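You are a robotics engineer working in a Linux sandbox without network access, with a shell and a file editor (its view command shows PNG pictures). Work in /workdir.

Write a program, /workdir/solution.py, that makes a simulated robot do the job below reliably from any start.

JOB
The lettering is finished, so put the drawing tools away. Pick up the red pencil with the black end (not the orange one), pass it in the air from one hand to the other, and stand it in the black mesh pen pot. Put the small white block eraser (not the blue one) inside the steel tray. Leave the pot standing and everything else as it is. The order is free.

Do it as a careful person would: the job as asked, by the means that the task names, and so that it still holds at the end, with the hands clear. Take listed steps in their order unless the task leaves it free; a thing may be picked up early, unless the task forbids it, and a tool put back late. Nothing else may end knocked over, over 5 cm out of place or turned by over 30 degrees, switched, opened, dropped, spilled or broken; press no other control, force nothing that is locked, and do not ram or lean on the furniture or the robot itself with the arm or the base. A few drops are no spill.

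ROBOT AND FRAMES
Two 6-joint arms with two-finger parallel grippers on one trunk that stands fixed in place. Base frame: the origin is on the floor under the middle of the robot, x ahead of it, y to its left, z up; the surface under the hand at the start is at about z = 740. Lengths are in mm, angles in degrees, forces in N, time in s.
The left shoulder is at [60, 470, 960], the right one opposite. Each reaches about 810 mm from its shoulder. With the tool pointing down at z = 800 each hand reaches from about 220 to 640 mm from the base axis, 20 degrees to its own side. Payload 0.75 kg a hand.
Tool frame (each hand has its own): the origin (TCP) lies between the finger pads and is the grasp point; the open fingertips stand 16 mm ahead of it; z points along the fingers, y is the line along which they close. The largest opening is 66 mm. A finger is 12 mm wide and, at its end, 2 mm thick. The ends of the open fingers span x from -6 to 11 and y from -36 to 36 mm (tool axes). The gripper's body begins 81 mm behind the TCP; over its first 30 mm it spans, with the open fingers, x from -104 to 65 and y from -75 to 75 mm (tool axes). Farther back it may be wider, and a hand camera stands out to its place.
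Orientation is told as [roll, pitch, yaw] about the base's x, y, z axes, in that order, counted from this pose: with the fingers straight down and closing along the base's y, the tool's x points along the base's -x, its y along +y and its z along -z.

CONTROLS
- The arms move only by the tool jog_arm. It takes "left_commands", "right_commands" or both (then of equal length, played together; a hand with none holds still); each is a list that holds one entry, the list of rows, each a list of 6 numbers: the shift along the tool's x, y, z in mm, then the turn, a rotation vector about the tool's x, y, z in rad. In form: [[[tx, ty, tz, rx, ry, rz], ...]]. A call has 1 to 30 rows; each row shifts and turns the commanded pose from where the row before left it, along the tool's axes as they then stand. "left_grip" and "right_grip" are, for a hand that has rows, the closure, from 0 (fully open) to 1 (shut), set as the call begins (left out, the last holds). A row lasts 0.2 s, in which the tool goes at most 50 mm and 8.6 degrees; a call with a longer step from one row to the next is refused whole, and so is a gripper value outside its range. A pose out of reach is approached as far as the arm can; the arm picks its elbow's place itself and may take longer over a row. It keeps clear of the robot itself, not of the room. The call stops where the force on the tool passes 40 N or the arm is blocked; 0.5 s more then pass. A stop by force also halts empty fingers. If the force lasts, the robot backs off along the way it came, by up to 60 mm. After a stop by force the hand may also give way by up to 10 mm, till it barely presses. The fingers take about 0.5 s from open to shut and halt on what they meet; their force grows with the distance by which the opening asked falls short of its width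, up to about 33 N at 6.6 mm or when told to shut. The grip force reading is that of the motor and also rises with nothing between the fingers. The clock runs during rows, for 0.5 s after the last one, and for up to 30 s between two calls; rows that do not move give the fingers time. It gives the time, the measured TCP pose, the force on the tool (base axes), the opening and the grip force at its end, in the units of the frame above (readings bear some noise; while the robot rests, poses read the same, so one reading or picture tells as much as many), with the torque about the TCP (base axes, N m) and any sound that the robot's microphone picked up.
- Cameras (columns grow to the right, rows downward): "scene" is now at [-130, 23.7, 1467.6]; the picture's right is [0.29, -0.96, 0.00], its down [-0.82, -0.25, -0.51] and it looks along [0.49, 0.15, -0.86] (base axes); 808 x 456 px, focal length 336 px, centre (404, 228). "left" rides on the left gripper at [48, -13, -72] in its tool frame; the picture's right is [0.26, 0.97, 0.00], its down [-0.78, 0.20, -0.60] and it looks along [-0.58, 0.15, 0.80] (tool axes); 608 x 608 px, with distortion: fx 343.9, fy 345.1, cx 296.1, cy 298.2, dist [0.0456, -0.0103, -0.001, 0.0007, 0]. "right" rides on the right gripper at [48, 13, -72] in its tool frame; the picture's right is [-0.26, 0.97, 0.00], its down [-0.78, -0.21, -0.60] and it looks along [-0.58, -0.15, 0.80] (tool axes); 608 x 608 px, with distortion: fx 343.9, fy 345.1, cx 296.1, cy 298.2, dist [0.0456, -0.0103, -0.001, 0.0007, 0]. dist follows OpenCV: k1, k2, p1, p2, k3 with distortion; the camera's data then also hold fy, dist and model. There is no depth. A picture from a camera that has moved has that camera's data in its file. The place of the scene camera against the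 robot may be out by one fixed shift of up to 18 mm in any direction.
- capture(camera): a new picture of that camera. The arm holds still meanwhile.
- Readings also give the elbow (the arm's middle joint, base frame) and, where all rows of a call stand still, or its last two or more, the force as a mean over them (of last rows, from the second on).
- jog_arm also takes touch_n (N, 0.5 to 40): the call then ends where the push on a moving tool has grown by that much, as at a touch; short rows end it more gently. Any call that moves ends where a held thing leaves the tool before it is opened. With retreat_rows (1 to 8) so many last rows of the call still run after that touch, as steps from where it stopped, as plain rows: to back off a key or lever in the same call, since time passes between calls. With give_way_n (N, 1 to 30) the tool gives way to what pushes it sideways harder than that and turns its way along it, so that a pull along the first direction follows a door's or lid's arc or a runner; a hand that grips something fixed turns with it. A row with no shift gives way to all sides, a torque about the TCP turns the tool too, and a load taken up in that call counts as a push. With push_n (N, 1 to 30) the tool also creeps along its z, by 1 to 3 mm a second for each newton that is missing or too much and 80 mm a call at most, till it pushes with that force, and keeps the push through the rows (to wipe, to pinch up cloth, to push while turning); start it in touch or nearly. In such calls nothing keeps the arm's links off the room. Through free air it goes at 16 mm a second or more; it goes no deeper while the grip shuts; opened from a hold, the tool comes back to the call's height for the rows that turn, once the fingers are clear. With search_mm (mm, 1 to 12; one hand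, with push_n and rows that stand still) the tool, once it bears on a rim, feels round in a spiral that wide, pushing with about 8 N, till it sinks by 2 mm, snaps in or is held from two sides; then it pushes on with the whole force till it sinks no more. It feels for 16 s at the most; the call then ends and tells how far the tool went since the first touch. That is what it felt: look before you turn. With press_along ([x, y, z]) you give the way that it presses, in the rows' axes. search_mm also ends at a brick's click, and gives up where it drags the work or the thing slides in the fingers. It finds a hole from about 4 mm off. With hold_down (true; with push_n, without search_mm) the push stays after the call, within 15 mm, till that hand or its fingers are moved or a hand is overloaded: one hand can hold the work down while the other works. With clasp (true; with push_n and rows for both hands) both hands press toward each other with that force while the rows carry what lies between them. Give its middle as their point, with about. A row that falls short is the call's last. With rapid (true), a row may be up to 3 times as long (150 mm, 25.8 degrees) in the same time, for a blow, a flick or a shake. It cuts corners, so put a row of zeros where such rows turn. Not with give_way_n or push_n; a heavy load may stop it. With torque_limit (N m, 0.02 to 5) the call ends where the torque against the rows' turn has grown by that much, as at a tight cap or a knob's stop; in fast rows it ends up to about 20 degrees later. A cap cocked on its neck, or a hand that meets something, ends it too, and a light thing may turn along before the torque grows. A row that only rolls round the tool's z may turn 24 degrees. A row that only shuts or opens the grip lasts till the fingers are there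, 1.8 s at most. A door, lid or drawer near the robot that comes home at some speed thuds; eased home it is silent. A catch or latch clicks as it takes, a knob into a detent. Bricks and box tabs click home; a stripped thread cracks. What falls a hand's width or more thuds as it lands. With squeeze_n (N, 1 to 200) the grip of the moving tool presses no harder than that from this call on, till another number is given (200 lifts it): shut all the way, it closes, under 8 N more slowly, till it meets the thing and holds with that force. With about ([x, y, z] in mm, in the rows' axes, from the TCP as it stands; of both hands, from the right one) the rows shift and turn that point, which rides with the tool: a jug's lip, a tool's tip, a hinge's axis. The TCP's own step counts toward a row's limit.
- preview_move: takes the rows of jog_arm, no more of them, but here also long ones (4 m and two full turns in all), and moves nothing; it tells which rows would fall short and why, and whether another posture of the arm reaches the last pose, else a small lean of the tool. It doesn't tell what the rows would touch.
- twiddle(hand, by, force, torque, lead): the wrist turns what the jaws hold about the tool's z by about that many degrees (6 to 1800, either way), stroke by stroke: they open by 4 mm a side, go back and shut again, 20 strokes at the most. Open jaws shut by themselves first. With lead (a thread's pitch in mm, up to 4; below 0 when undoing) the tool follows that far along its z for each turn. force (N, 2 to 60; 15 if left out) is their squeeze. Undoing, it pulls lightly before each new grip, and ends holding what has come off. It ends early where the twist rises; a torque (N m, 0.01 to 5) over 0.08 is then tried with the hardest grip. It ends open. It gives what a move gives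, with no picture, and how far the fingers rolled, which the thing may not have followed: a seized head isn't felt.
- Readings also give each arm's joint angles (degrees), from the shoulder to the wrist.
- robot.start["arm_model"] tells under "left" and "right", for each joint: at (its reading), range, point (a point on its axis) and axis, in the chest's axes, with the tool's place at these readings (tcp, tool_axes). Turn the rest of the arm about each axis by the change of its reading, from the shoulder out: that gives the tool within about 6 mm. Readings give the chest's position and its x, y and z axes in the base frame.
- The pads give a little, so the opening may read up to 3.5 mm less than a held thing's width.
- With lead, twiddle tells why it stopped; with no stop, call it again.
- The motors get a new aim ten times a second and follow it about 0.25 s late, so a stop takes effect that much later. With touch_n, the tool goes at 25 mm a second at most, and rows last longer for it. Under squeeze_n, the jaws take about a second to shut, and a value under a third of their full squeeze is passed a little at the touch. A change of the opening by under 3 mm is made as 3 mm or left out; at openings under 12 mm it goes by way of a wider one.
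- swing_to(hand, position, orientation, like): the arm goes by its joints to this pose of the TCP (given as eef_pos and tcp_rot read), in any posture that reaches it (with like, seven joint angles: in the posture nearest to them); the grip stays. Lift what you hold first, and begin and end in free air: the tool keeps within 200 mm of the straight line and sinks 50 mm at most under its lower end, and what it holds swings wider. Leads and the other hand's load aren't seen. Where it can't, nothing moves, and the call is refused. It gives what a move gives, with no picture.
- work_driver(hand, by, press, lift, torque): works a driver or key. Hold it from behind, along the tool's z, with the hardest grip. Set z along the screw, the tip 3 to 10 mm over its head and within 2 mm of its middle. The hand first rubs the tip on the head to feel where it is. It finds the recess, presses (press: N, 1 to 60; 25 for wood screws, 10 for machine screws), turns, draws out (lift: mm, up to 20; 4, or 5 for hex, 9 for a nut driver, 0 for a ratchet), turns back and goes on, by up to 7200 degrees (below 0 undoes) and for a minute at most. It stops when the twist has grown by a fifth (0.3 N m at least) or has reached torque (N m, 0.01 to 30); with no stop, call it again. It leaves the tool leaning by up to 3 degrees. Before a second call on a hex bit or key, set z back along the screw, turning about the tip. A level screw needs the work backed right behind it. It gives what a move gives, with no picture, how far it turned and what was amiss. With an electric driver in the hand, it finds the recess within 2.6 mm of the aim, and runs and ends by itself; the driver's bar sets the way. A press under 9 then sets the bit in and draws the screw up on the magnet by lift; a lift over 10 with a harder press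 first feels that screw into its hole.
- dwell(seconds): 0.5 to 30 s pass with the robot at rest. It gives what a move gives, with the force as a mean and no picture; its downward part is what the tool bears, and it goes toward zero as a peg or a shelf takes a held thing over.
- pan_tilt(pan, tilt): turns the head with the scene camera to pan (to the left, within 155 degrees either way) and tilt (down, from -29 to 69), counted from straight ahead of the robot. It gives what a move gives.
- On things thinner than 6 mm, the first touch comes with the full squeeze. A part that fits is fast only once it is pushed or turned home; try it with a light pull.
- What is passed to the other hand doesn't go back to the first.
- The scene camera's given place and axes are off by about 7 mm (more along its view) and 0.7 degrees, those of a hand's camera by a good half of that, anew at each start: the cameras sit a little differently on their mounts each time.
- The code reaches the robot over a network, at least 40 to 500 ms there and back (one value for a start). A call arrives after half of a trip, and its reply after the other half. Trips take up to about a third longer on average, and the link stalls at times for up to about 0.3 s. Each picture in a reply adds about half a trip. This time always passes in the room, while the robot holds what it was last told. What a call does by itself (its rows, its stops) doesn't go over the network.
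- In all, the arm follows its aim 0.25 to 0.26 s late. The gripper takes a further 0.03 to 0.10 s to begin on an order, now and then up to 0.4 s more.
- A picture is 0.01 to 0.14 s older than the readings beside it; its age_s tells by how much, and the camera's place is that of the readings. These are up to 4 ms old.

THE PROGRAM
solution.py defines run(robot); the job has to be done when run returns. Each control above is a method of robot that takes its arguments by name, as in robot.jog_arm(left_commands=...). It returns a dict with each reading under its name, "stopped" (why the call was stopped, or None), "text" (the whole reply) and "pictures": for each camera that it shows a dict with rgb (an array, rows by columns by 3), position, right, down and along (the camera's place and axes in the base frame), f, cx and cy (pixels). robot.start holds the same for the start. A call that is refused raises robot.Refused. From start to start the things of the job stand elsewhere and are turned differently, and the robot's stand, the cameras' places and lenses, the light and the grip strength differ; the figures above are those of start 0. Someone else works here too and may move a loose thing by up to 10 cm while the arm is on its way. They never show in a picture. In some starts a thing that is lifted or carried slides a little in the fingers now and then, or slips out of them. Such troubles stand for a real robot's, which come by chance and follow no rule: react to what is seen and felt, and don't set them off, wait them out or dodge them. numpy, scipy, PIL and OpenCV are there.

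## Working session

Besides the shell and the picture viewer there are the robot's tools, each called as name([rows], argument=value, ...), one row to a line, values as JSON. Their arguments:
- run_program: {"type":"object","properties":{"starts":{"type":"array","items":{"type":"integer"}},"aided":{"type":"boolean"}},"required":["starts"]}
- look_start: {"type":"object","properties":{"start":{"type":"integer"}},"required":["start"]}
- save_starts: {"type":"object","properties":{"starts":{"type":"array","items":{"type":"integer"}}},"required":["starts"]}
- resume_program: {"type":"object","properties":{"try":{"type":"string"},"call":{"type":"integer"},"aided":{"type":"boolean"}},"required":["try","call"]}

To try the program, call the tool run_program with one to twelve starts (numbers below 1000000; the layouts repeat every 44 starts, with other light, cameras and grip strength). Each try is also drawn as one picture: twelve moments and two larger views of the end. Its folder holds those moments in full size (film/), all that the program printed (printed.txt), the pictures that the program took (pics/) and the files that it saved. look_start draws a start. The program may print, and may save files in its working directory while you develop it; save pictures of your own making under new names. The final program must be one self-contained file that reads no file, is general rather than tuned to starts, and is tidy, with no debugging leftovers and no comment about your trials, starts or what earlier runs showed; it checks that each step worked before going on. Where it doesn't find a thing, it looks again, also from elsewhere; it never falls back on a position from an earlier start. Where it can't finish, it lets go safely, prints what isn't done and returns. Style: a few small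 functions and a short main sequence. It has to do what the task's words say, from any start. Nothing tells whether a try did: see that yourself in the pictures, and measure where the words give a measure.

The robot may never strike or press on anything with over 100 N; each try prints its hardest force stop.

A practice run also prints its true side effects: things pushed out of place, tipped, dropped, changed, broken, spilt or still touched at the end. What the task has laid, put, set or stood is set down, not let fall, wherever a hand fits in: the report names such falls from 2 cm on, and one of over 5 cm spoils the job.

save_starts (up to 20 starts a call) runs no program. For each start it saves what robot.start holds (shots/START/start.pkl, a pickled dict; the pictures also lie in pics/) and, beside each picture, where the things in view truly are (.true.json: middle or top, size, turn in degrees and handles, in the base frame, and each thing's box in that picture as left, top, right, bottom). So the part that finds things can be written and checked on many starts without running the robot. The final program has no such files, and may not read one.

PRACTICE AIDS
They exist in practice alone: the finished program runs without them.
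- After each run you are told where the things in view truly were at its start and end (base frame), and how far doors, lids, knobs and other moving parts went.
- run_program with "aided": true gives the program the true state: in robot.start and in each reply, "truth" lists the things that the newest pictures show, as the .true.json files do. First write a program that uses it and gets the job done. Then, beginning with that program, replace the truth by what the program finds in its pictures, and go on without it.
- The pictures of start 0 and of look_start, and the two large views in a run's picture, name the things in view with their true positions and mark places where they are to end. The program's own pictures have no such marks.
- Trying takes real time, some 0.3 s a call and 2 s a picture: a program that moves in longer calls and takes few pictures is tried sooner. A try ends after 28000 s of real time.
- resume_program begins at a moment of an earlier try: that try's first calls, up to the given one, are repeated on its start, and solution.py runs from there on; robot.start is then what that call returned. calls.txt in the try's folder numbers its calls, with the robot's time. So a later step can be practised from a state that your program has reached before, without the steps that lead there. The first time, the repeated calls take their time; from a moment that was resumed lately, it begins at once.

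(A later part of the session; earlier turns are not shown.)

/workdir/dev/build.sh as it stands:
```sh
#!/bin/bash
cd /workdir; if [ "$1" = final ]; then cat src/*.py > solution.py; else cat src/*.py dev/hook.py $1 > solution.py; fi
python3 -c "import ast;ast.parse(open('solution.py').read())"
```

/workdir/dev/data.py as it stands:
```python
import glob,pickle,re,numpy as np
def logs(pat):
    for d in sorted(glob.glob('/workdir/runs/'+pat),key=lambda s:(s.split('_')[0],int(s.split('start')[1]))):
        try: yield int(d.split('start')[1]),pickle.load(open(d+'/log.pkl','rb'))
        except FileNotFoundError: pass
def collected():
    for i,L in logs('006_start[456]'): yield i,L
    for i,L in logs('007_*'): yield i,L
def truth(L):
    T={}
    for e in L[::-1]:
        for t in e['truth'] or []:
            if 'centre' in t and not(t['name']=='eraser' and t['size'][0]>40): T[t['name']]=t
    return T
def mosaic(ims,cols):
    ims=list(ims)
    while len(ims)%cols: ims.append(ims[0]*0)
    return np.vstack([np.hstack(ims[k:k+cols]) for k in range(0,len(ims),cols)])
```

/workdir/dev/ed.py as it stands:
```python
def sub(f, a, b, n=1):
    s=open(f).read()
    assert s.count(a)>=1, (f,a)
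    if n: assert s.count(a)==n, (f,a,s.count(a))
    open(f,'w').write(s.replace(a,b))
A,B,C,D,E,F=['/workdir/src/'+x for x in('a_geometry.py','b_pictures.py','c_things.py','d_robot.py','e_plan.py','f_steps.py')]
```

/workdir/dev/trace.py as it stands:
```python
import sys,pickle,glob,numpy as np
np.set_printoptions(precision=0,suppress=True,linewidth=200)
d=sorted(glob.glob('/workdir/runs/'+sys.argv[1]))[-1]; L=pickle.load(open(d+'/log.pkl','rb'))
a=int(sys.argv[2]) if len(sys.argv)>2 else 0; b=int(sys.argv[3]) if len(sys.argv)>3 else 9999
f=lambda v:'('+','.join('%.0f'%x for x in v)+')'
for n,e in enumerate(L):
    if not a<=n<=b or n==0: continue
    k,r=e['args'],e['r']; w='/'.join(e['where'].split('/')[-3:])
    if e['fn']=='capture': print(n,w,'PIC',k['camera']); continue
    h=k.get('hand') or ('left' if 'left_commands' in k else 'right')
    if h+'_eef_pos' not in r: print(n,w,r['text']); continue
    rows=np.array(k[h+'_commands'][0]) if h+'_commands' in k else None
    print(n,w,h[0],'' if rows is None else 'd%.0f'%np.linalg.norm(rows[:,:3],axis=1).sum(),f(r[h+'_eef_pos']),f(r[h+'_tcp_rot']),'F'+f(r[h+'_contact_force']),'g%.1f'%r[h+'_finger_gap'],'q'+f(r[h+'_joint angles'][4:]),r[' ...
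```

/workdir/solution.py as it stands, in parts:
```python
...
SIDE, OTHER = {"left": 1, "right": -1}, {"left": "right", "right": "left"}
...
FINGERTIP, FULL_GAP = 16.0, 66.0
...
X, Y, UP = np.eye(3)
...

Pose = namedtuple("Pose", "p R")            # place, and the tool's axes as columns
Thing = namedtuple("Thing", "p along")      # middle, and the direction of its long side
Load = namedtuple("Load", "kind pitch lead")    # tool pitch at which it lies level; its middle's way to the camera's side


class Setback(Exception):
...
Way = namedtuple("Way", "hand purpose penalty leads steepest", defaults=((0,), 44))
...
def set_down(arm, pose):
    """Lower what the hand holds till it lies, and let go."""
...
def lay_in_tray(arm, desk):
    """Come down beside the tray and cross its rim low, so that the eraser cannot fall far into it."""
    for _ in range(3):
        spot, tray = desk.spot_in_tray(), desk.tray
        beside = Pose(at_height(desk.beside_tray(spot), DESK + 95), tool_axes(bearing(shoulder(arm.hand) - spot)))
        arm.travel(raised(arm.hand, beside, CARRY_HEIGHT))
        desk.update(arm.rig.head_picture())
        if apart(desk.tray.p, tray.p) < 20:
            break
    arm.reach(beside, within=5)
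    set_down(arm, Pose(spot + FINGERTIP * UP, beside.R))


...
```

run_program(starts=[440,441,442,445,449,454,456,461,465,467,470,472])

```text
start 440: the program ran to its end; ended at 244 s after 135 calls; force stops 0; side effects: none; picture: runs/036_start440/film.png
truly, at the start (base frame, mm): HB pencil middle [552.0, -110.0, 744.0], turned -81.0 degrees; pen pot top [410.0, 17.0, 744.0], turned -149.0 degrees; eraser middle [453.0, -64.0, 745.0], turned 61.0 degrees; steel tray top [360.0, 253.0, 744.0], turned -166.0 degrees; pen pot middle [410.0, 17.0, 789.0], turned -149.0 degrees; steel tray middle [360.0, 253.0, 753.0], turned -166.0 degrees; pot sharpener middle [426.0, 267.0, 760.0], turned -135.0 degrees; paper ball middle [403.0, -332.0, 757.0]; ruler middle [505.0, 315.0, 764.0], turned -112.0 degrees; sponge middle [304.0, -417.0, 756.0]
truly, at the end (base frame, mm): HB pencil middle [404.0, 14.0, 830.0], turned 0.0 degrees; pen pot top [410.0, 17.0, 744.0], turned -149.0 degrees; eraser middle [345.0, 267.0, 749.0], turned 147.0 degrees; steel tray top [360.0, 253.0, 744.0], turned -166.0 degrees; sponge middle [304.0, -417.0, 756.0]; paper ball middle [277.0, -516.0, 755.0]; paper ball middle [403.0, -332.0, 757.0]; steel tray middle [360.0, 253.0, 753.0], turned -166.0 degrees; pot sharpener middle [426.0, 267.0, 760.0], turned -135.0 degrees; practice sheet middle [487.0, -459.0, 740.0], its own corners [[509.0, -332.0, 740.0], [361.0, -481.0, 740.0], [465.0, -585.0, 740.0], [614.0, -437.0, 740.0]], 100% lying open; ruler middle [505.0, 315.0, 764.0], turned -111.0 degrees; shavings drawer middle [379.0, -675.0, 763.0], slid to 0.0 (shut 0.0, open 46.0); sharpener crank middle [337.0, -724.0, 801.0], turned to 0.0 degrees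 (shut 0.0, open 360.0); 2B pencil middle [622.0, -509.0, 744.0], turned -131.0 degrees; 4B pencil middle [649.0, -522.0, 744.0], turned -137.0 degrees
truly, parts that move: shavings drawer slides from 0 (shut) to 46 (open) mm: 0 at the start, 0 to 0 on the way, 0 at the end; sharpener crank turns from 0 (shut) to 360 (open) degrees: 0 at the start, 0 to 0 on the way, 0 at the end

start 441: the program ran to its end; ended at 231 s after 134 calls; force stops 0; side effects: none; picture: runs/036_start441/film.png
truly, at the start (base frame, mm): HB pencil middle [619.0, -276.0, 744.0], turned -34.0 degrees; pen pot top [460.0, -147.0, 744.0], turned 167.0 degrees; eraser middle [604.0, -64.0, 745.0], turned -32.0 degrees; steel tray top [395.0, 218.0, 744.0], turned -166.0 degrees; steel tray middle [395.0, 218.0, 753.0], turned -166.0 degrees; pot sharpener middle [462.0, 232.0, 760.0], turned -135.0 degrees; pen pot middle [460.0, -147.0, 789.0], turned 167.0 degrees; paper ball middle [438.0, -367.0, 757.0]; ruler middle [540.0, 280.0, 764.0], turned -112.0 degrees; sponge middle [340.0, -452.0, 756.0]
truly, at the end (base frame, mm): HB pencil middle [453.0, -135.0, 814.0], turned 90.0 degrees; pen pot top [461.0, -150.0, 744.0], turned 167.0 degrees; eraser middle [391.0, 222.0, 749.0], turned -32.0 degrees; steel tray top [395.0, 219.0, 744.0], turned -166.0 degrees; sponge middle [340.0, -452.0, 756.0]; paper ball middle [312.0, -551.0, 755.0]; paper ball middle [438.0, -367.0, 757.0]; steel tray middle [395.0, 219.0, 753.0], turned -166.0 degrees; pot sharpener middle [462.0, 232.0, 760.0], turned -135.0 degrees; practice sheet middle [523.0, -494.0, 740.0], its own corners [[545.0, -368.0, 740.0], [396.0, -516.0, 740.0], [501.0, -621.0, 740.0],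 [649.0, -472.0, 740.0]], 100% lying open; ruler middle [541.0, 280.0, 764.0], turned -111.0 degrees; shavings drawer middle [415.0, -710.0, 763.0], slid to 0.0 (shut 0.0, open 46.0); pen pot middle [461.0, -150.0, 789.0], turned 167.0 degrees; sharpener crank middle [373.0, -759.0, 801.0], turned to 0.0 degrees (shut 0.0, open 360.0)
truly, parts that move: shavings drawer slides from 0 (shut) to 46 (open) mm: 0 at the start, 0 to 0 on the way, 0 at the end; sharpener crank turns from 0 (shut) to 360 (open) degrees: 0 at the start, 0 to 0 on the way, 0 at the end

start 442: the program ran to its end; ended at 198 s after 126 calls; force stops 0; side effects: none; picture: runs/036_start442/film.png
truly, at the start (base frame, mm): HB pencil middle [503.0, -291.0, 744.0], turned 140.0 degrees; pen pot top [470.0, -166.0, 744.0], turned 135.0 degrees; eraser middle [544.0, -115.0, 745.0], turned -25.0 degrees; steel tray top [395.0, 218.0, 744.0], turned -166.0 degrees; pen pot middle [470.0, -166.0, 789.0], turned 135.0 degrees; paper ball middle [438.0, -367.0, 757.0]; steel tray middle [395.0, 218.0, 753.0], turned -166.0 degrees; sponge middle [339.0, -453.0, 756.0]; pot sharpener middle [462.0, 231.0, 760.0], turned -135.0 degrees; practice sheet middle [523.0, -494.0, 740.0], its own corners [[544.0, -368.0, 740.0], [396.0, -516.0, 740.0], [501.0, -621.0, 740.0], [649.0, -472.0, 740.0]], 100% lying open; ruler middle [540.0, 280.0, 764.0], turned -112.0 degrees; paper ball middle [312.0, -551.0, 755.0]; 2B pencil middle [657.0, -545.0, 744.0], turned -131.0 degrees; eraser middle [764.0, -460.0, 746.0], turned -110.0 degrees
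truly, at the end (base frame, mm): HB pencil middle [460.0, -152.0, 816.0], turned -70.0 degrees; pen pot top [465.0, -167.0, 744.0], turned 136.0 degrees; eraser middle [375.0, 203.0, 749.0], turned 52.0 degrees; steel tray top [395.0, 218.0, 744.0], turned -166.0 degrees; sponge middle [339.0, -453.0, 756.0]; paper ball middle [312.0, -551.0, 755.0]; paper ball middle [438.0, -367.0, 757.0]; steel tray middle [395.0, 218.0, 753.0], turned -166.0 degrees; pot sharpener middle [462.0, 231.0, 760.0], turned -135.0 degrees; practice sheet middle [523.0, -494.0, 740.0], its own corners [[544.0, -368.0, 740.0], [396.0, -516.0, 740.0], [501.0, -621.0, 740.0], [649.0, -472.0, 740.0]], 100% lying open; ruler middle [540.0, 280.0, 764.0], turned -111.0 degrees; pen pot middle [465.0, -167.0, 789.0], turned 136.0 degrees; shavings drawer middle [414.0, -710.0, 763.0], slid to 0.0 (shut 0.0, open 46.0); sharpener crank middle [372.0, -759.0, 801.0], turned to 0.0 degrees (shut 0.0, open 360.0)
truly, parts that move: shavings drawer slides from 0 (shut) to 46 (open) mm: 0 at the start, 0 to 0 on the way, 0 at the end; sharpener crank turns from 0 (shut) to 360 (open) degrees: 0 at the start, 0 to 0 on the way, 0 at the end

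start 445: the program ran to its end; ended at 165 s after 103 calls; force stops 0; side effects: none; picture: runs/036_start445/film.png
truly, at the start (base frame, mm): HB pencil middle [630.0, -225.0, 744.0], turned 84.0 degrees; pen pot top [305.0, -51.0, 744.0], turned -6.0 degrees; eraser middle [493.0, -53.0, 745.0], turned 111.0 degrees; steel tray top [360.0, 253.0, 744.0], turned -166.0 degrees; pot sharpener middle [426.0, 267.0, 760.0], turned -135.0 degrees; steel tray middle [360.0, 253.0, 753.0], turned -166.0 degrees; ruler middle [505.0, 315.0, 764.0], turned -112.0 degrees; pen pot middle [305.0, -51.0, 789.0], turned -6.0 degrees; paper ball middle [403.0, -332.0, 757.0]; sponge middle [304.0, -417.0, 756.0]; practice sheet middle [487.0, -459.0, 740.0], its own corners [[509.0, -332.0, 740.0], [361.0, -481.0, 740.0], [465.0, -585.0, 740.0], [614.0, -437.0, 740.0]], 100% lying open; paper ball middle [277.0, -516.0, 755.0]
truly, at the end (base frame, mm): HB pencil middle [296.0, -40.0, 814.0], turned 119.0 degrees; pen pot top [306.0, -51.0, 744.0], turned -6.0 degrees; eraser middle [339.0, 247.0, 749.0], turned 128.0 degrees; steel tray top [360.0, 253.0, 744.0], turned -166.0 degrees; sponge middle [304.0, -417.0, 756.0]; paper ball middle [277.0, -516.0, 755.0]; paper ball middle [403.0, -332.0, 757.0]; steel tray middle [360.0, 253.0, 753.0], turned -166.0 degrees; pot sharpener middle [427.0, 267.0, 760.0], turned -135.0 degrees; practice sheet middle [487.0, -459.0, 740.0], its own corners [[509.0, -332.0, 740.0], [361.0, -481.0, 740.0], [465.0, -585.0, 740.0], [614.0, -437.0, 740.0]], 100% lying open; ruler middle [505.0, 315.0, 764.0], turned -111.0 degrees; shavings drawer middle [379.0, -675.0, 763.0], slid to 0.0 (shut 0.0, open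 46.0); sharpener crank middle [337.0, -724.0, 801.0], turned to 0.0 degrees (shut 0.0, open 360.0); pen pot middle [306.0, -51.0, 789.0], turned -6.0 degrees; 2B pencil middle [622.0, -509.0, 744.0], turned -131.0 degrees; 4B pencil middle [649.0, -522.0, 744.0], turned -137.0 degrees
truly, parts that move: shavings drawer slides from 0 (shut) to 46 (open) mm: 0 at the start, 0 to 0 on the way, 0 at the end; sharpener crank turns from 0 (shut) to 360 (open) degrees: 0 at the start, 0 to 0 on the way, 0 at the end; clip jaw turns from 0 (shut) to 40 (open) degrees: -0 at the start, -0 to -0 on the way, -0 at the end

start 449: the program ran to its end; ended at 177 s after 107 calls; force stops 0; side effects: none; picture: runs/036_start449/film.png
truly, at the start (base frame, mm): HB pencil middle [595.0, -209.0, 744.0], turned 69.0 degrees; pen pot top [430.0, -140.0, 744.0], turned -167.0 degrees; eraser middle [545.0, -12.0, 745.0], turned 144.0 degrees; steel tray top [360.0, 253.0, 744.0], turned -166.0 degrees; pen pot middle [430.0, -140.0, 789.0], turned -167.0 degrees; steel tray middle [360.0, 253.0, 753.0], turned -166.0 degrees; pot sharpener middle [426.0, 267.0, 760.0], turned -135.0 degrees; paper ball middle [403.0, -332.0, 757.0]; ruler middle [505.0, 315.0, 764.0], turned -112.0 degrees; sponge middle [304.0, -417.0, 756.0]; practice sheet middle [487.0, -459.0, 740.0], its own corners [[509.0, -332.0, 740.0], [361.0, -481.0, 740.0], [465.0, -585.0, 740.0], [614.0, -437.0, 740.0]], 100% lying open; paper ball middle [277.0, -516.0, 755.0]
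truly, at the end (base frame, mm): HB pencil middle [423.0, -130.0, 814.0], turned 127.0 degrees; pen pot top [431.0, -142.0, 744.0], turned -167.0 degrees; eraser middle [339.0, 250.0, 749.0], turned 155.0 degrees; steel tray top [357.0, 250.0, 744.0], turned -166.0 degrees; sponge middle [304.0, -417.0, 756.0]; paper ball middle [277.0, -516.0, 755.0]; paper ball middle [403.0, -332.0, 757.0]; steel tray middle [357.0, 250.0, 753.0], turned -166.0 degrees; pot sharpener middle [424.0, 264.0, 760.0], turned -135.0 degrees; practice sheet middle [487.0, -459.0, 740.0], its own corners [[509.0, -332.0, 740.0], [361.0, -481.0, 740.0], [465.0, -585.0, 740.0], [614.0, -437.0, 740.0]], 100% lying open; ruler middle [504.0, 314.0, 763.0], turned -111.0 degrees; shavings drawer middle [379.0, -675.0, 763.0], slid to 0.0 (shut 0.0, open 46.0); sharpener crank middle [337.0, -724.0, 801.0], turned to 0.0 degrees (shut 0.0, open 360.0); pen pot middle [431.0, -142.0, 789.0], turned -167.0 degrees; 2B pencil middle [622.0, -509.0, 744.0], turned -131.0 degrees; 4B pencil middle [649.0, -522.0, 744.0], turned -137.0 degrees
truly, parts that move: shavings drawer slides from 0 (shut) to 46 (open) mm: 0 at the start, 0 to 0 on the way, 0 at the end; sharpener crank turns from 0 (shut) to 360 (open) degrees: 0 at the start, 0 to 0 on the way, 0 at the end

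start 454: the program ran to its end; ended at 159 s after 108 calls; force stops 0; side effects: none; picture: runs/036_start454/film.png
truly, at the start (base frame, mm): HB pencil middle [563.0, -213.0, 744.0], turned 163.0 degrees; pen pot top [376.0, -86.0, 744.0], turned 100.0 degrees; eraser middle [473.0, 12.0, 745.0], turned 165.0 degrees; steel tray top [395.0, 288.0, 744.0], turned -166.0 degrees; pen pot middle [376.0, -86.0, 789.0], turned 100.0 degrees; paper ball middle [438.0, -296.0, 757.0]; sponge middle [339.0, -382.0, 756.0]; steel tray middle [395.0, 288.0, 753.0], turned -166.0 degrees; pot sharpener middle [462.0, 302.0, 760.0], turned -135.0 degrees; practice sheet middle [523.0, -424.0, 740.0], its own corners [[544.0, -297.0, 740.0], [396.0, -445.0, 740.0], [501.0, -550.0, 740.0], [649.0, -402.0, 740.0]], 100% lying open; paper ball middle [312.0, -481.0, 755.0]; ruler middle [540.0, 350.0, 764.0], turned -112.0 degrees
truly, at the end (base frame, mm): HB pencil middle [374.0, -70.0, 816.0], turned -97.0 degrees; pen pot top [376.0, -87.0, 744.0], turned 100.0 degrees; eraser middle [390.0, 296.0, 749.0], turned 156.0 degrees; steel tray top [395.0, 288.0, 744.0], turned -166.0 degrees; paper ball middle [312.0, -481.0, 755.0]; sponge middle [339.0, -382.0, 756.0]; steel tray middle [395.0, 288.0, 753.0], turned -166.0 degrees; paper ball middle [438.0, -296.0, 757.0]; pot sharpener middle [462.0, 302.0, 760.0], turned -135.0 degrees; sharpener crank middle [372.0, -688.0, 801.0], turned to 0.0 degrees (shut 0.0, open 360.0); shavings drawer middle [414.0, -639.0, 763.0], slid to 0.0 (shut 0.0, open 46.0); practice sheet middle [523.0, -424.0, 740.0], its own corners [[544.0, -297.0, 740.0], [396.0, -445.0, 740.0], [501.0, -550.0, 740.0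], [649.0, -402.0, 740.0]], 100% lying open; ruler middle [540.0, 350.0, 764.0], turned -111.0 degrees; pen pot middle [376.0, -87.0, 789.0], turned 100.0 degrees; 2B pencil middle [657.0, -474.0, 744.0], turned -131.0 degrees
truly, parts that move: sharpener crank turns from 0 (shut) to 360 (open) degrees: 0 at the start, 0 to 0 on the way, 0 at the end; shavings drawer slides from 0 (shut) to 46 (open) mm: 0 at the start, 0 to 0 on the way, 0 at the end; clip jaw turns from 0 (shut) to 40 (open) degrees: -0 at the start, -0 to -0 on the way, -0 at the end

start 456: the program ran to its end; ended at 219 s after 135 calls; force stops 0; side effects: none; picture: runs/036_start456/film.png
truly, at the start (base frame, mm): HB pencil middle [566.0, -226.0, 744.0], turned -143.0 degrees; pen pot top [383.0, -91.0, 744.0], turned -29.0 degrees; eraser middle [468.0, -130.0, 745.0], turned 156.0 degrees; steel tray top [430.0, 253.0, 744.0], turned -166.0 degrees; pen pot middle [383.0, -91.0, 789.0], turned -29.0 degrees; steel tray middle [430.0, 253.0, 753.0], turned -166.0 degrees; paper ball middle [473.0, -332.0, 757.0]; pot sharpener middle [497.0, 267.0, 760.0], turned -135.0 degrees; sponge middle [375.0, -417.0, 756.0]; ruler middle [575.0, 315.0, 764.0], turned -112.0 degrees; paper ball middle [347.0, -516.0, 755.0]; practice sheet middle [558.0, -459.0, 740.0], its own corners [[580.0, -332.0, 740.0], [431.0, -481.0, 740.0], [536.0, -585.0, 740.0], [684.0, -437.0, 740.0]], 100% lying open
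truly, at the end (base frame, mm): HB pencil middle [377.0, -88.0, 830.0], turned -15.0 degrees; eraser middle [422.0, 260.0, 749.0], turned -27.0 degrees; steel tray top [430.0, 253.0, 744.0], turned -166.0 degrees; sponge middle [375.0, -417.0, 756.0]; paper ball middle [347.0, -516.0, 755.0]; paper ball middle [473.0, -332.0, 757.0]; steel tray middle [430.0, 253.0, 753.0], turned -166.0 degrees; pot sharpener middle [497.0, 267.0, 760.0], turned -135.0 degrees; practice sheet middle [558.0, -459.0, 740.0], its own corners [[580.0, -332.0, 740.0], [431.0, -481.0, 740.0], [536.0, -585.0, 740.0], [684.0, -437.0, 740.0]], 100% lying open; ruler middle [575.0, 315.0, 764.0], turned -111.0 degrees; shavings drawer middle [450.0, -675.0, 763.0], slid to 0.0 (shut 0.0, open 46.0); sharpener crank middle [408.0, -724.0, 801.0], turned to 0.0 degrees (shut 0.0, open 360.0); pen pot middle [383.0, -91.0, 789.0], turned -29.0 degrees
truly, parts that move: shavings drawer slides from 0 (shut) to 46 (open) mm: 0 at the start, 0 to 0 on the way, 0 at the end; sharpener crank turns from 0 (shut) to 360 (open) degrees: 0 at the start, 0 to 0 on the way, 0 at the end

start 461: the program ran to its end; ended at 190 s after 107 calls; force stops 0; side effects: none; picture: runs/036_start461/film.png
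truly, at the start (base frame, mm): HB pencil middle [609.0, -110.0, 744.0], turned 4.0 degrees; eraser middle [585.0, 72.0, 745.0], turned 146.0 degrees; steel tray top [360.0, 324.0, 744.0], turned -166.0 degrees; sharpener crank middle [337.0, -653.0, 801.0], turned to 0.0 degrees (shut 0.0, open 360.0); shavings drawer middle [379.0, -604.0, 763.0], slid to 0.0 (shut 0.0, open 46.0); pot sharpener middle [426.0, 338.0, 760.0], turned -135.0 degrees; glue stick middle [509.0, -700.0, 788.0], turned -135.0 degrees; steel tray middle [360.0, 324.0, 753.0], turned -166.0 degrees; ruler middle [505.0, 386.0, 764.0], turned -112.0 degrees; paper ball middle [276.0, -445.0, 755.0]; marker pen middle [619.0, -619.0, 749.0], turned -130.0 degrees; pen pot middle [364.0, -11.0, 789.0], turned 173.0 degrees; practice sheet middle [487.0, -388.0, 740.0], its own corners [[509.0, -262.0, 740.0], [361.0, -410.0, 740.0], [465.0, -515.0, 740.0], [614.0, -366.0, 740.0]], 100% lying open; masking tape middle [686.0, -672.0, 752.0], turned -135.0 degrees; sponge middle [304.0, -346.0, 756.0]; colour pencil middle [656.0, -487.0, 744.0], turned -129.0 degrees
truly, at the end (base frame, mm): HB pencil middle [355.0, -1.0, 814.0], turned 122.0 degrees; eraser middle [340.0, 327.0, 749.0], turned 150.0 degrees; steel tray top [360.0, 324.0, 744.0], turned -166.0 degrees; paper ball middle [276.0, -445.0, 755.0]; sponge middle [304.0, -346.0, 756.0]; steel tray middle [360.0, 324.0, 753.0], turned -166.0 degrees; pot sharpener middle [426.0, 338.0, 760.0], turned -135.0 degrees; paper ball middle [403.0, -261.0, 757.0]; sharpener crank middle [337.0, -653.0, 801.0], turned to 0.0 degrees (shut 0.0, open 360.0); shavings drawer middle [379.0, -604.0, 763.0], slid to 0.0 (shut 0.0, open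 46.0); ruler middle [505.0, 386.0, 764.0], turned -111.0 degrees; practice sheet middle [487.0, -388.0, 740.0], its own corners [[509.0, -262.0, 740.0], [361.0, -410.0, 740.0], [465.0, -515.0, 740.0], [614.0, -366.0, 740.0]], 100% lying open; glue stick middle [509.0, -700.0, 788.0], turned -135.0 degrees; 2B pencil middle [622.0, -439.0, 744.0], turned -131.0 degrees; 4B pencil middle [649.0, -451.0, 744.0], turned -137.0 degrees; colour pencil middle [656.0, -487.0, 744.0], turned -129.0 degrees
truly, parts that move: sharpener crank turns from 0 (shut) to 360 (open) degrees: 0 at the start, 0 to 0 on the way, 0 at the end; shavings drawer slides from 0 (shut) to 46 (open) mm: 0 at the start, 0 to 0 on the way, 0 at the end

start 465: the program ran to its end; ended at 179 s after 108 calls; force stops 0; side effects: none; picture: runs/036_start465/film.png
truly, at the start (base frame, mm): HB pencil middle [491.0, -270.0, 744.0], turned -102.0 degrees; pen pot top [413.0, -191.0, 744.0], turned 54.0 degrees; eraser middle [390.0, -76.0, 745.0], turned -64.0 degrees; steel tray top [360.0, 253.0, 744.0], turned -166.0 degrees; pen pot middle [413.0, -191.0, 789.0], turned 54.0 degrees; paper ball middle [403.0, -332.0, 757.0]; sponge middle [304.0, -417.0, 756.0]; paper ball middle [277.0, -516.0, 755.0]; practice sheet middle [487.0, -459.0, 740.0], its own corners [[509.0, -332.0, 740.0], [361.0, -481.0, 740.0], [465.0, -585.0, 740.0], [614.0, -437.0, 740.0]], 100% lying open; steel tray middle [360.0, 253.0, 753.0], turned -166.0 degrees; pot sharpener middle [426.0, 267.0, 760.0], turned -135.0 degrees; 2B pencil middle [622.0, -509.0, 744.0], turned -131.0 degrees; ruler middle [505.0, 315.0, 764.0], turned -112.0 degrees; shavings drawer middle [379.0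, -675.0, 763.0], slid to 0.0 (shut 0.0, open 46.0)
truly, at the end (base frame, mm): HB pencil middle [406.0, -177.0, 816.0], turned -68.0 degrees; pen pot top [413.0, -192.0, 744.0], turned 55.0 degrees; eraser middle [345.0, 242.0, 749.0], turned -39.0 degrees; steel tray top [360.0, 253.0, 744.0], turned -166.0 degrees; sponge middle [304.0, -417.0, 756.0]; paper ball middle [277.0, -516.0, 755.0]; paper ball middle [403.0, -332.0, 757.0]; steel tray middle [360.0, 253.0, 753.0], turned -166.0 degrees; pot sharpener middle [426.0, 267.0, 760.0], turned -135.0 degrees; practice sheet middle [487.0, -459.0, 740.0], its own corners [[509.0, -332.0, 740.0], [361.0, -481.0, 740.0], [465.0, -585.0, 740.0], [614.0, -437.0, 740.0]], 100% lying open; ruler middle [505.0, 315.0, 764.0], turned -111.0 degrees; pen pot middle [413.0, -192.0, 789.0], turned 55.0 degrees; shavings drawer middle [379.0, -675.0, 763.0], slid to 0.0 (shut 0.0, open 46.0); sharpener crank middle [337.0, -724.0, 801.0], turned to 0.0 degrees (shut 0.0, open 360.0); 2B pencil middle [622.0, -509.0, 744.0], turned -131.0 degrees; 4B pencil middle [649.0, -522.0, 744.0], turned -137.0 degrees
truly, parts that move: shavings drawer slides from 0 (shut) to 46 (open) mm: 0 at the start, 0 to 0 on the way, 0 at the end; sharpener crank turns from 0 (shut) to 360 (open) degrees: 0 at the start, 0 to 0 on the way, 0 at the end

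start 467: the program ran to its end; ended at 235 s after 137 calls; force stops 0; side effects: none; picture: runs/036_start467/film.png
truly, at the start (base frame, mm): HB pencil middle [602.0, -100.0, 744.0], turned 150.0 degrees; pen pot top [355.0, -137.0, 744.0], turned 55.0 degrees; eraser middle [503.0, -124.0, 745.0], turned 173.0 degrees; steel tray top [360.0, 253.0, 744.0], turned -166.0 degrees; pen pot middle [355.0, -137.0, 789.0], turned 55.0 degrees; pot sharpener middle [426.0, 267.0, 760.0], turned -135.0 degrees; steel tray middle [360.0, 253.0, 753.0], turned -166.0 degrees; paper ball middle [403.0, -332.0, 757.0]; ruler middle [505.0, 315.0, 764.0], turned -112.0 degrees; sponge middle [304.0, -417.0, 756.0]; practice sheet middle [487.0, -459.0, 740.0], its own corners [[509.0, -332.0, 740.0], [361.0, -481.0, 740.0], [465.0, -585.0, 740.0], [614.0, -437.0, 740.0]], 100% lying open; paper ball middle [276.0, -516.0, 755.0]
truly, at the end (base frame, mm): HB pencil middle [347.0, -123.0, 816.0], turned -66.0 degrees; pen pot top [355.0, -137.0, 744.0], turned 54.0 degrees; eraser middle [336.0, 243.0, 749.0], turned 140.0 degrees; steel tray top [360.0, 253.0, 744.0], turned -166.0 degrees; sponge middle [304.0, -417.0, 756.0]; paper ball middle [276.0, -516.0, 755.0]; paper ball middle [403.0, -332.0, 757.0]; steel tray middle [360.0, 253.0, 753.0], turned -166.0 degrees; pot sharpener middle [426.0, 267.0, 760.0], turned -135.0 degrees; practice sheet middle [487.0, -459.0, 740.0], its own corners [[509.0, -332.0, 740.0], [361.0, -481.0, 740.0], [465.0, -585.0, 740.0], [614.0, -437.0, 740.0]], 100% lying open; ruler middle [505.0, 315.0, 764.0], turned -111.0 degrees; shavings drawer middle [379.0, -675.0, 763.0], slid to 0.0 (shut 0.0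, open 46.0); sharpener crank middle [337.0, -724.0, 801.0], turned to 0.0 degrees (shut 0.0, open 360.0); pen pot middle [355.0, -137.0, 789.0], turned 54.0 degrees; 2B pencil middle [622.0, -509.0, 744.0], turned -131.0 degrees; 4B pencil middle [649.0, -522.0, 744.0], turned -137.0 degrees
truly, parts that move: shavings drawer slides from 0 (shut) to 46 (open) mm: 0 at the start, 0 to 0 on the way, 0 at the end; sharpener crank turns from 0 (shut) to 360 (open) degrees: 0 at the start, 0 to 0 on the way, 0 at the end

start 470: the program ran to its end; ended at 264 s after 144 calls; force stops 0; side effects: none; picture: runs/036_start470/film.png
truly, at the start (base frame, mm): HB pencil middle [565.0, -58.0, 744.0], turned 144.0 degrees; pen pot top [428.0, 84.0, 744.0], turned -148.0 degrees; eraser middle [462.0, 9.0, 745.0], turned -110.0 degrees; steel tray top [360.0, 324.0, 744.0], turned -166.0 degrees; steel tray middle [360.0, 324.0, 753.0], turned -166.0 degrees; pot sharpener middle [426.0, 338.0, 760.0], turned -135.0 degrees; pen pot middle [428.0, 84.0, 789.0], turned -148.0 degrees; ruler middle [505.0, 386.0, 764.0], turned -112.0 degrees; paper ball middle [403.0, -261.0, 757.0]; sponge middle [304.0, -346.0, 756.0]
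truly, at the end (base frame, mm): HB pencil middle [422.0, 68.0, 816.0], turned 51.0 degrees; pen pot top [429.0, 85.0, 744.0], turned -148.0 degrees; eraser middle [352.0, 323.0, 749.0], turned -118.0 degrees; steel tray top [360.0, 324.0, 744.0], turned -166.0 degrees; paper ball middle [277.0, -445.0, 755.0]; sponge middle [304.0, -346.0, 756.0]; steel tray middle [360.0, 324.0, 753.0], turned -166.0 degrees; pot sharpener middle [426.0, 338.0, 760.0], turned -135.0 degrees; sharpener crank middle [337.0, -653.0, 801.0], turned to 0.0 degrees (shut 0.0, open 360.0); shavings drawer middle [379.0, -604.0, 763.0], slid to 0.0 (shut 0.0, open 46.0); paper ball middle [403.0, -261.0, 757.0]; ruler middle [505.0, 386.0, 764.0], turned -111.0 degrees; practice sheet middle [487.0, -388.0, 740.0], its own corners [[509.0, -262.0, 740.0], [361.0, -410.0, 740.0], [465.0, -515.0, 740.0], [614.0, -366.0, 740.0]], 100% lying open; 2B pencil middle [622.0, -438.0, 744.0], turned -131.0 degrees; pen pot middle [429.0, 85.0, 789.0], turned -148.0 degrees; 4B pencil middle [649.0, -451.0, 744.0], turned -137.0 degrees
truly, parts that move: sharpener crank turns from 0 (shut) to 360 (open) degrees: 0 at the start, 0 to 0 on the way, 0 at the end; shavings drawer slides from 0 (shut) to 46 (open) mm: 0 at the start, 0 to 0 on the way, 0 at the end

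start 472: the program ran to its end; ended at 162 s after 104 calls; force stops 0; side effects: none; picture: runs/036_start472/film.png
truly, at the start (base frame, mm): HB pencil middle [689.0, -221.0, 744.0], turned -95.0 degrees; pen pot top [454.0, -139.0, 744.0], turned 132.0 degrees; eraser middle [412.0, 29.0, 745.0], turned -3.0 degrees; steel tray top [395.0, 289.0, 744.0], turned -166.0 degrees; sharpener crank middle [373.0, -688.0, 801.0], turned to 0.0 degrees (shut 0.0, open 360.0); shavings drawer middle [415.0, -639.0, 763.0], slid to 0.0 (shut 0.0, open 46.0); steel tray middle [395.0, 289.0, 753.0], turned -166.0 degrees; pot sharpener middle [462.0, 302.0, 760.0], turned -135.0 degrees; pen pot middle [454.0, -139.0, 789.0], turned 132.0 degrees; glue stick middle [545.0, -735.0, 788.0], turned -135.0 degrees; paper ball middle [312.0, -480.0, 755.0]; ruler middle [540.0, 350.0, 764.0], turned -112.0 degrees; sponge middle [339.0, -382.0, 756.0]; marker pen middle [654.0, -654.0, 749.0], turned -130.0 degrees
truly, at the end (base frame, mm): HB pencil middle [444.0, -127.0, 816.0], turned -50.0 degrees; pen pot top [454.0, -139.0, 744.0], turned 132.0 degrees; eraser middle [389.0, 278.0, 749.0], turned -36.0 degrees; steel tray top [395.0, 289.0, 744.0], turned -166.0 degrees; paper ball middle [312.0, -480.0, 755.0]; sponge middle [339.0, -382.0, 756.0]; steel tray middle [395.0, 289.0, 753.0], turned -166.0 degrees; paper ball middle [438.0, -296.0, 757.0]; pot sharpener middle [462.0, 302.0, 760.0], turned -135.0 degrees; sharpener crank middle [373.0, -688.0, 801.0], turned to 0.0 degrees (shut 0.0, open 360.0); shavings drawer middle [415.0, -639.0, 763.0], slid to 0.0 (shut 0.0, open 46.0); practice sheet middle [523.0, -423.0, 740.0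], its own corners [[545.0, -297.0, 740.0], [396.0, -445.0, 740.0], [501.0, -550.0, 740.0], [649.0, -402.0, 740.0]], 100% lying open; ruler middle [540.0, 350.0, 764.0], turned -111.0 degrees; pen pot middle [454.0, -139.0, 789.0], turned 132.0 degrees; 2B pencil middle [658.0, -474.0, 744.0], turned -131.0 degrees
truly, parts that move: sharpener crank turns from 0 (shut) to 360 (open) degrees: 0 at the start, 0 to 0 on the way, 0 at the end; shavings drawer slides from 0 (shut) to 46 (open) mm: 0 at the start, 0 to 0 on the way, 0 at the end
```

```bash
cd /workdir && grep . runs/036_*/printed.txt; python3 dev/sum.py '036_*'; python3 dev/trace.py 036_start449 0 36 | cut -c1-150
```

```text
440 21 z756; r17.9; 28 z758; 49 z756; l18.3; 59 z770; 82 z754; r6.6; l2.7; aim; aim; 124 z870
441 19 z764; r28.4; 26 z763; 47 z757; l17.5; 57 z760; 80 z758; r5.9; l2.0; l3.0; aim; aim; 123 z862
442 19 z760; r17.9; 26 z758; 47 z758; l28.9; 58 z764; 81 z756; r7.0; l4.4; aim; aim; 117 z889
445 19 z762; l17.4; 29 z759; 52 z756; r6.0; l4.5; aim; 92 z878
449 20 z764; l16.0; 31 z761; 54 z758; r6.8; l4.3; aim; aim; 96 z880
454 20 z757; l18.2; 29 z770; 52 z756; r6.8; l1.5; l3.9; aim; aim; 97 z868
456 19 z750; r17.8; 23 REF; 28 z766; 50 z757; l18.1; 61 z765; 84 z756; r6.7; l3.7; aim; aim; 124 z870
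461 22 z757; l17.9; 32 z767; 55 z756; r6.8; l3.8; aim; aim; 96 z868
465 19 z764; l17.4; 30 z766; 54 z760; r6.9; l4.3; aim; aim; 97 z888
467 19 z758; r17.5; 26 z767; 47 z757; l17.5; 57 z763; 80 z755; r6.1; l1.4; l4.1; aim; aim; 126 z880
470 19 z764; r17.3; 26 z762; 48 z758; l28.6; 53 REF; 66 z771; 89 z755; l6.8; r4.4; aim; aim; 133 z892
472 20 z758; l17.6; 31 z766; 54 z761; r7.0; l3.5; aim; 93 z886
1 park/travel/swing r  (281,-419,976) (0,1,10) F(12,4,2) g66.1 q(0,75,3) 
2 park/travel/swing l  (280,419,975) (0,2,-10) F(12,-4,3) g66.1 q(0,75,3) 
3 attempt/<lambda>/survey r  (280,-420,975) (0,1,10) F(10,3,1) g66.1 q(0,75,3) 
4 <lambda>/survey/head_picture PIC scene
5 look_over/travel/swing l  (420,124,939) (0,1,-44) F(-13,14,-4) g66.1 q(0,82,0) 
6 fetch/look_over/look PIC left
7 fetch/match_cameras/head_picture PIC scene
8 pick_up/travel/swing l  (536,-5,933) (0,-38,-43) F(-15,17,-1) g66.1 q(-3,43,4) 
9 fetch/pick_up/grip l d0 (536,-6,934) (0,-38,-43) F(-14,16,-0) g47.0 q(-3,43,4) 
10 reach/move/jog l d138 (549,-22,796) (0,-40,-43) F(-16,18,6) g47.0 q(-4,29,6) 
11 pick_up/steer/look PIC left
12 reach/move/jog l d18 (545,-17,777) (0,-40,-43) F(8,-8,-0) g47.0 q(-4,24,6) 
13 pick_up/steer/look PIC left
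14 reach/move/jog l d11 (556,-17,783) (0,-40,-43) F(-18,18,5) g47.0 q(-4,26,5) 
15 reach/move/jog l d6 (557,-18,778) (0,-40,-43) F(-20,18,6) g47.0 q(-3,27,4) 
16 fetch/pick_up/touch_down l d0 (558,-19,764) (0,-40,-43) F(-15,15,10) g47.0 q(-3,26,4) 
17 fetch/pick_up/touch_down l d0 (559,-19,764) (0,-40,-43) F(-18,18,11) g47.0 q(-3,26,4) 
18 fetch/pick_up/grip l d0 (556,-22,764) (-0,-40,-43) F(-10,7,9) g25.2 q(-3,26,4) 
19 fetch/pick_up/touch_down l d0 (556,-22,764) (-0,-40,-43) F(-15,13,10) g25.2 q(-3,26,4) 
20 fetch/pick_up/touch_down l d0 (557,-22,764) (-0,-40,-43) F(-19,16,11) g25.2 q(-3,26,4) 
21 fetch/pick_up/grip l d0 (557,-22,764) (-0,-41,-42) F(-2,-1,8) g16.0 q(-3,25,4) 
22 rise/move/jog l d182 (546,-6,905) (-0,-37,-42) F(1,-1,-9) g16.0 q(-2,43,3) 
23 rise/move/jog l d40 (547,-9,945) (-0,-40,-42) F(4,-4,-6) g16.0 q(-2,44,3) 
24 lay_in_tray/travel/swing l  (390,138,924) (0,2,-38) F(14,-14,-2) g16.0 q(-0,77,7) 
25 put_eraser_away/lay_in_tray/head_picture PIC scene
26 reach/move/jog l d90 (387,135,855) (-0,-2,-38) F(2,-2,5) g16.0 q(0,61,8) 
27 reach/move/jog l d20 (386,137,832) (0,0,-38) F(-2,1,4) g16.0 q(-0,60,8) 
28 reach/move/jog l d109 (358,235,776) (0,2,-38) F(10,-10,-9) g16.0 q(-0,43,0) 
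29 lay_in_tray/set_down/touch_down l d0 (362,233,770) (-0,0,-38) F(-1,1,4) g16.0 q(0,40,-1) 
30 lay_in_tray/set_down/touch_down l d0 (363,233,761) (-0,0,-38) F(-4,2,8) g16.0 q(0,39,-1) 
31 lay_in_tray/set_down/touch_down l d0 (363,233,761) (-0,0,-38) F(-4,3,10) g16.0 q(0,39,-1) 
32 set_down/let_go/grip l d0 (364,234,762) (-0,-0,-38) F(6,-3,11) g27.7 q(0,39,-1) 
33 rise/move/jog l d218 (362,235,962) (-0,2,-38) F(1,0,-8) g28.1 q(0,76,-1) 
34 park/park/grip l d0 (362,235,964) (-0,2,-38) F(1,1,-9) g66.1 q(0,76,-1) 
35 park/travel/swing l  (280,419,975) (0,1,-10) F(11,-2,2) g66.1 q(0,75,2) 
36 attempt/<lambda>/survey r  (279,-420,976) (0,1,10) F(3,1,-1) g66.1 q(0,75,3) 
```

```bash
cd /workdir && python3 - <<'E'
exec(open('dev/ed.py').read())
sub(F,"set_down(arm, Pose(spot + FINGERTIP * UP, beside.R))","set_down(arm, Pose(spot + (FINGERTIP + 5) * UP, beside.R))")
E
dev/build.sh final; wc -l solution.py; awk 'length>120{print FILENAME":"NR": "length": "$0}' solution.py; python3 -m pyflakes solution.py 2>&1 | head; python3 - <<'E'
import ast,re
s=open('/workdir/solution.py').read(); t=ast.parse(s)
names=[n.name for n in ast.walk(t) if isinstance(n,(ast.FunctionDef,ast.ClassDef))]
for n in t.body:
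    if isinstance(n,ast.Assign):
        names+=[x.id for tg in n.targets for x in ast.walk(tg) if isinstance(x,ast.Name)]
print('used once:',[n for n in names if len(re.findall(r'\b'+n+r'\b',s))<2])
print('longest:',sorted(((n.end_lineno-n.lineno+1,n.name) for n in ast.walk(t) if isinstance(n,ast.FunctionDef)),reverse=True)[:8])
print([w for w in ('open(','pickle','truth','print(','start0','TODO','trial') if w in s], s.count('print('))
E
```

```text
987 solution.py
solution.py:33: 122: Load = namedtuple("Load", "kind pitch lead")    # tool pitch at which it lies level; its middle's way to the camera's side
solution.py:542: 124:     return [Way(taker, "finish", 0, (50, 42), 4), Way(taker, "bring", 15, (0, 30, -30)), Way(OTHER[taker], "pass", 40, low)]
python3.13: No module named pyflakes
used once: []
longest: [(22, 'find_red_line'), (20, 'joint_angles'), (18, 'take_top'), (18, 'pick_up'), (18, 'aim_at_pot'), (17, 'survey'), (16, 'travel'), (15, 'put_pencil_away')]
['print('] 2
```

```bash
cd /workdir && python3 - <<'E'
exec(open('dev/ed.py').read())
sub(A,'''Pose = namedtuple("Pose", "p R")            # place, and the tool's axes as columns
Thing = namedtuple("Thing", "p along")      # middle, and the direction of its long side
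Load = namedtuple("Load", "kind pitch lead")    # tool pitch at which it lies level; its middle's way to the camera's side
''','''Pose = namedtuple("Pose", "p R")            # place, and the tool's axes as columns
Thing = namedtuple("Thing", "p along")      # middle, and the direction of its long side
# A held thing. pitch: the tool's pitch at which it lies level; lead: how far its middle is toward the camera's side
Load = namedtuple("Load", "kind pitch lead")
''')
sub(E,'''    return [Way(taker, "finish", 0, (50, 42), 4), Way(taker, "bring", 15, (0, 30, -30)), Way(OTHER[taker], "pass", 40, low)]
''','''    return [Way(taker, "finish", 0, (50, 42), 4), Way(taker, "bring", 15, (0, 30, -30)),
            Way(OTHER[taker], "pass", 40, low)]
''')
E
dev/build.sh final; awk 'length>120' solution.py; cp -r src dev/src_037; tail -20 solution.py; md5sum solution.py
```

```text
    return False


# ---------------------------------------------------------------- the job

def attempt(step):
    try:
        return step()
    except Setback as setback:
        print("Setback:", setback)
        return False


def run(robot):
    rig = Rig(robot)
    for job, undone in ((put_eraser_away, "the eraser is not seen in the tray"),
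                        (put_pencil_away, "the pencil is not seen in the pot")):
        if not any(attempt(lambda: job(rig, survey(rig))) for _ in range(10)):
            print("Not done:", undone)
            attempt(lambda: survey(rig))
c6e867418309a9f2cc01ab06649c4583  solution.py
```

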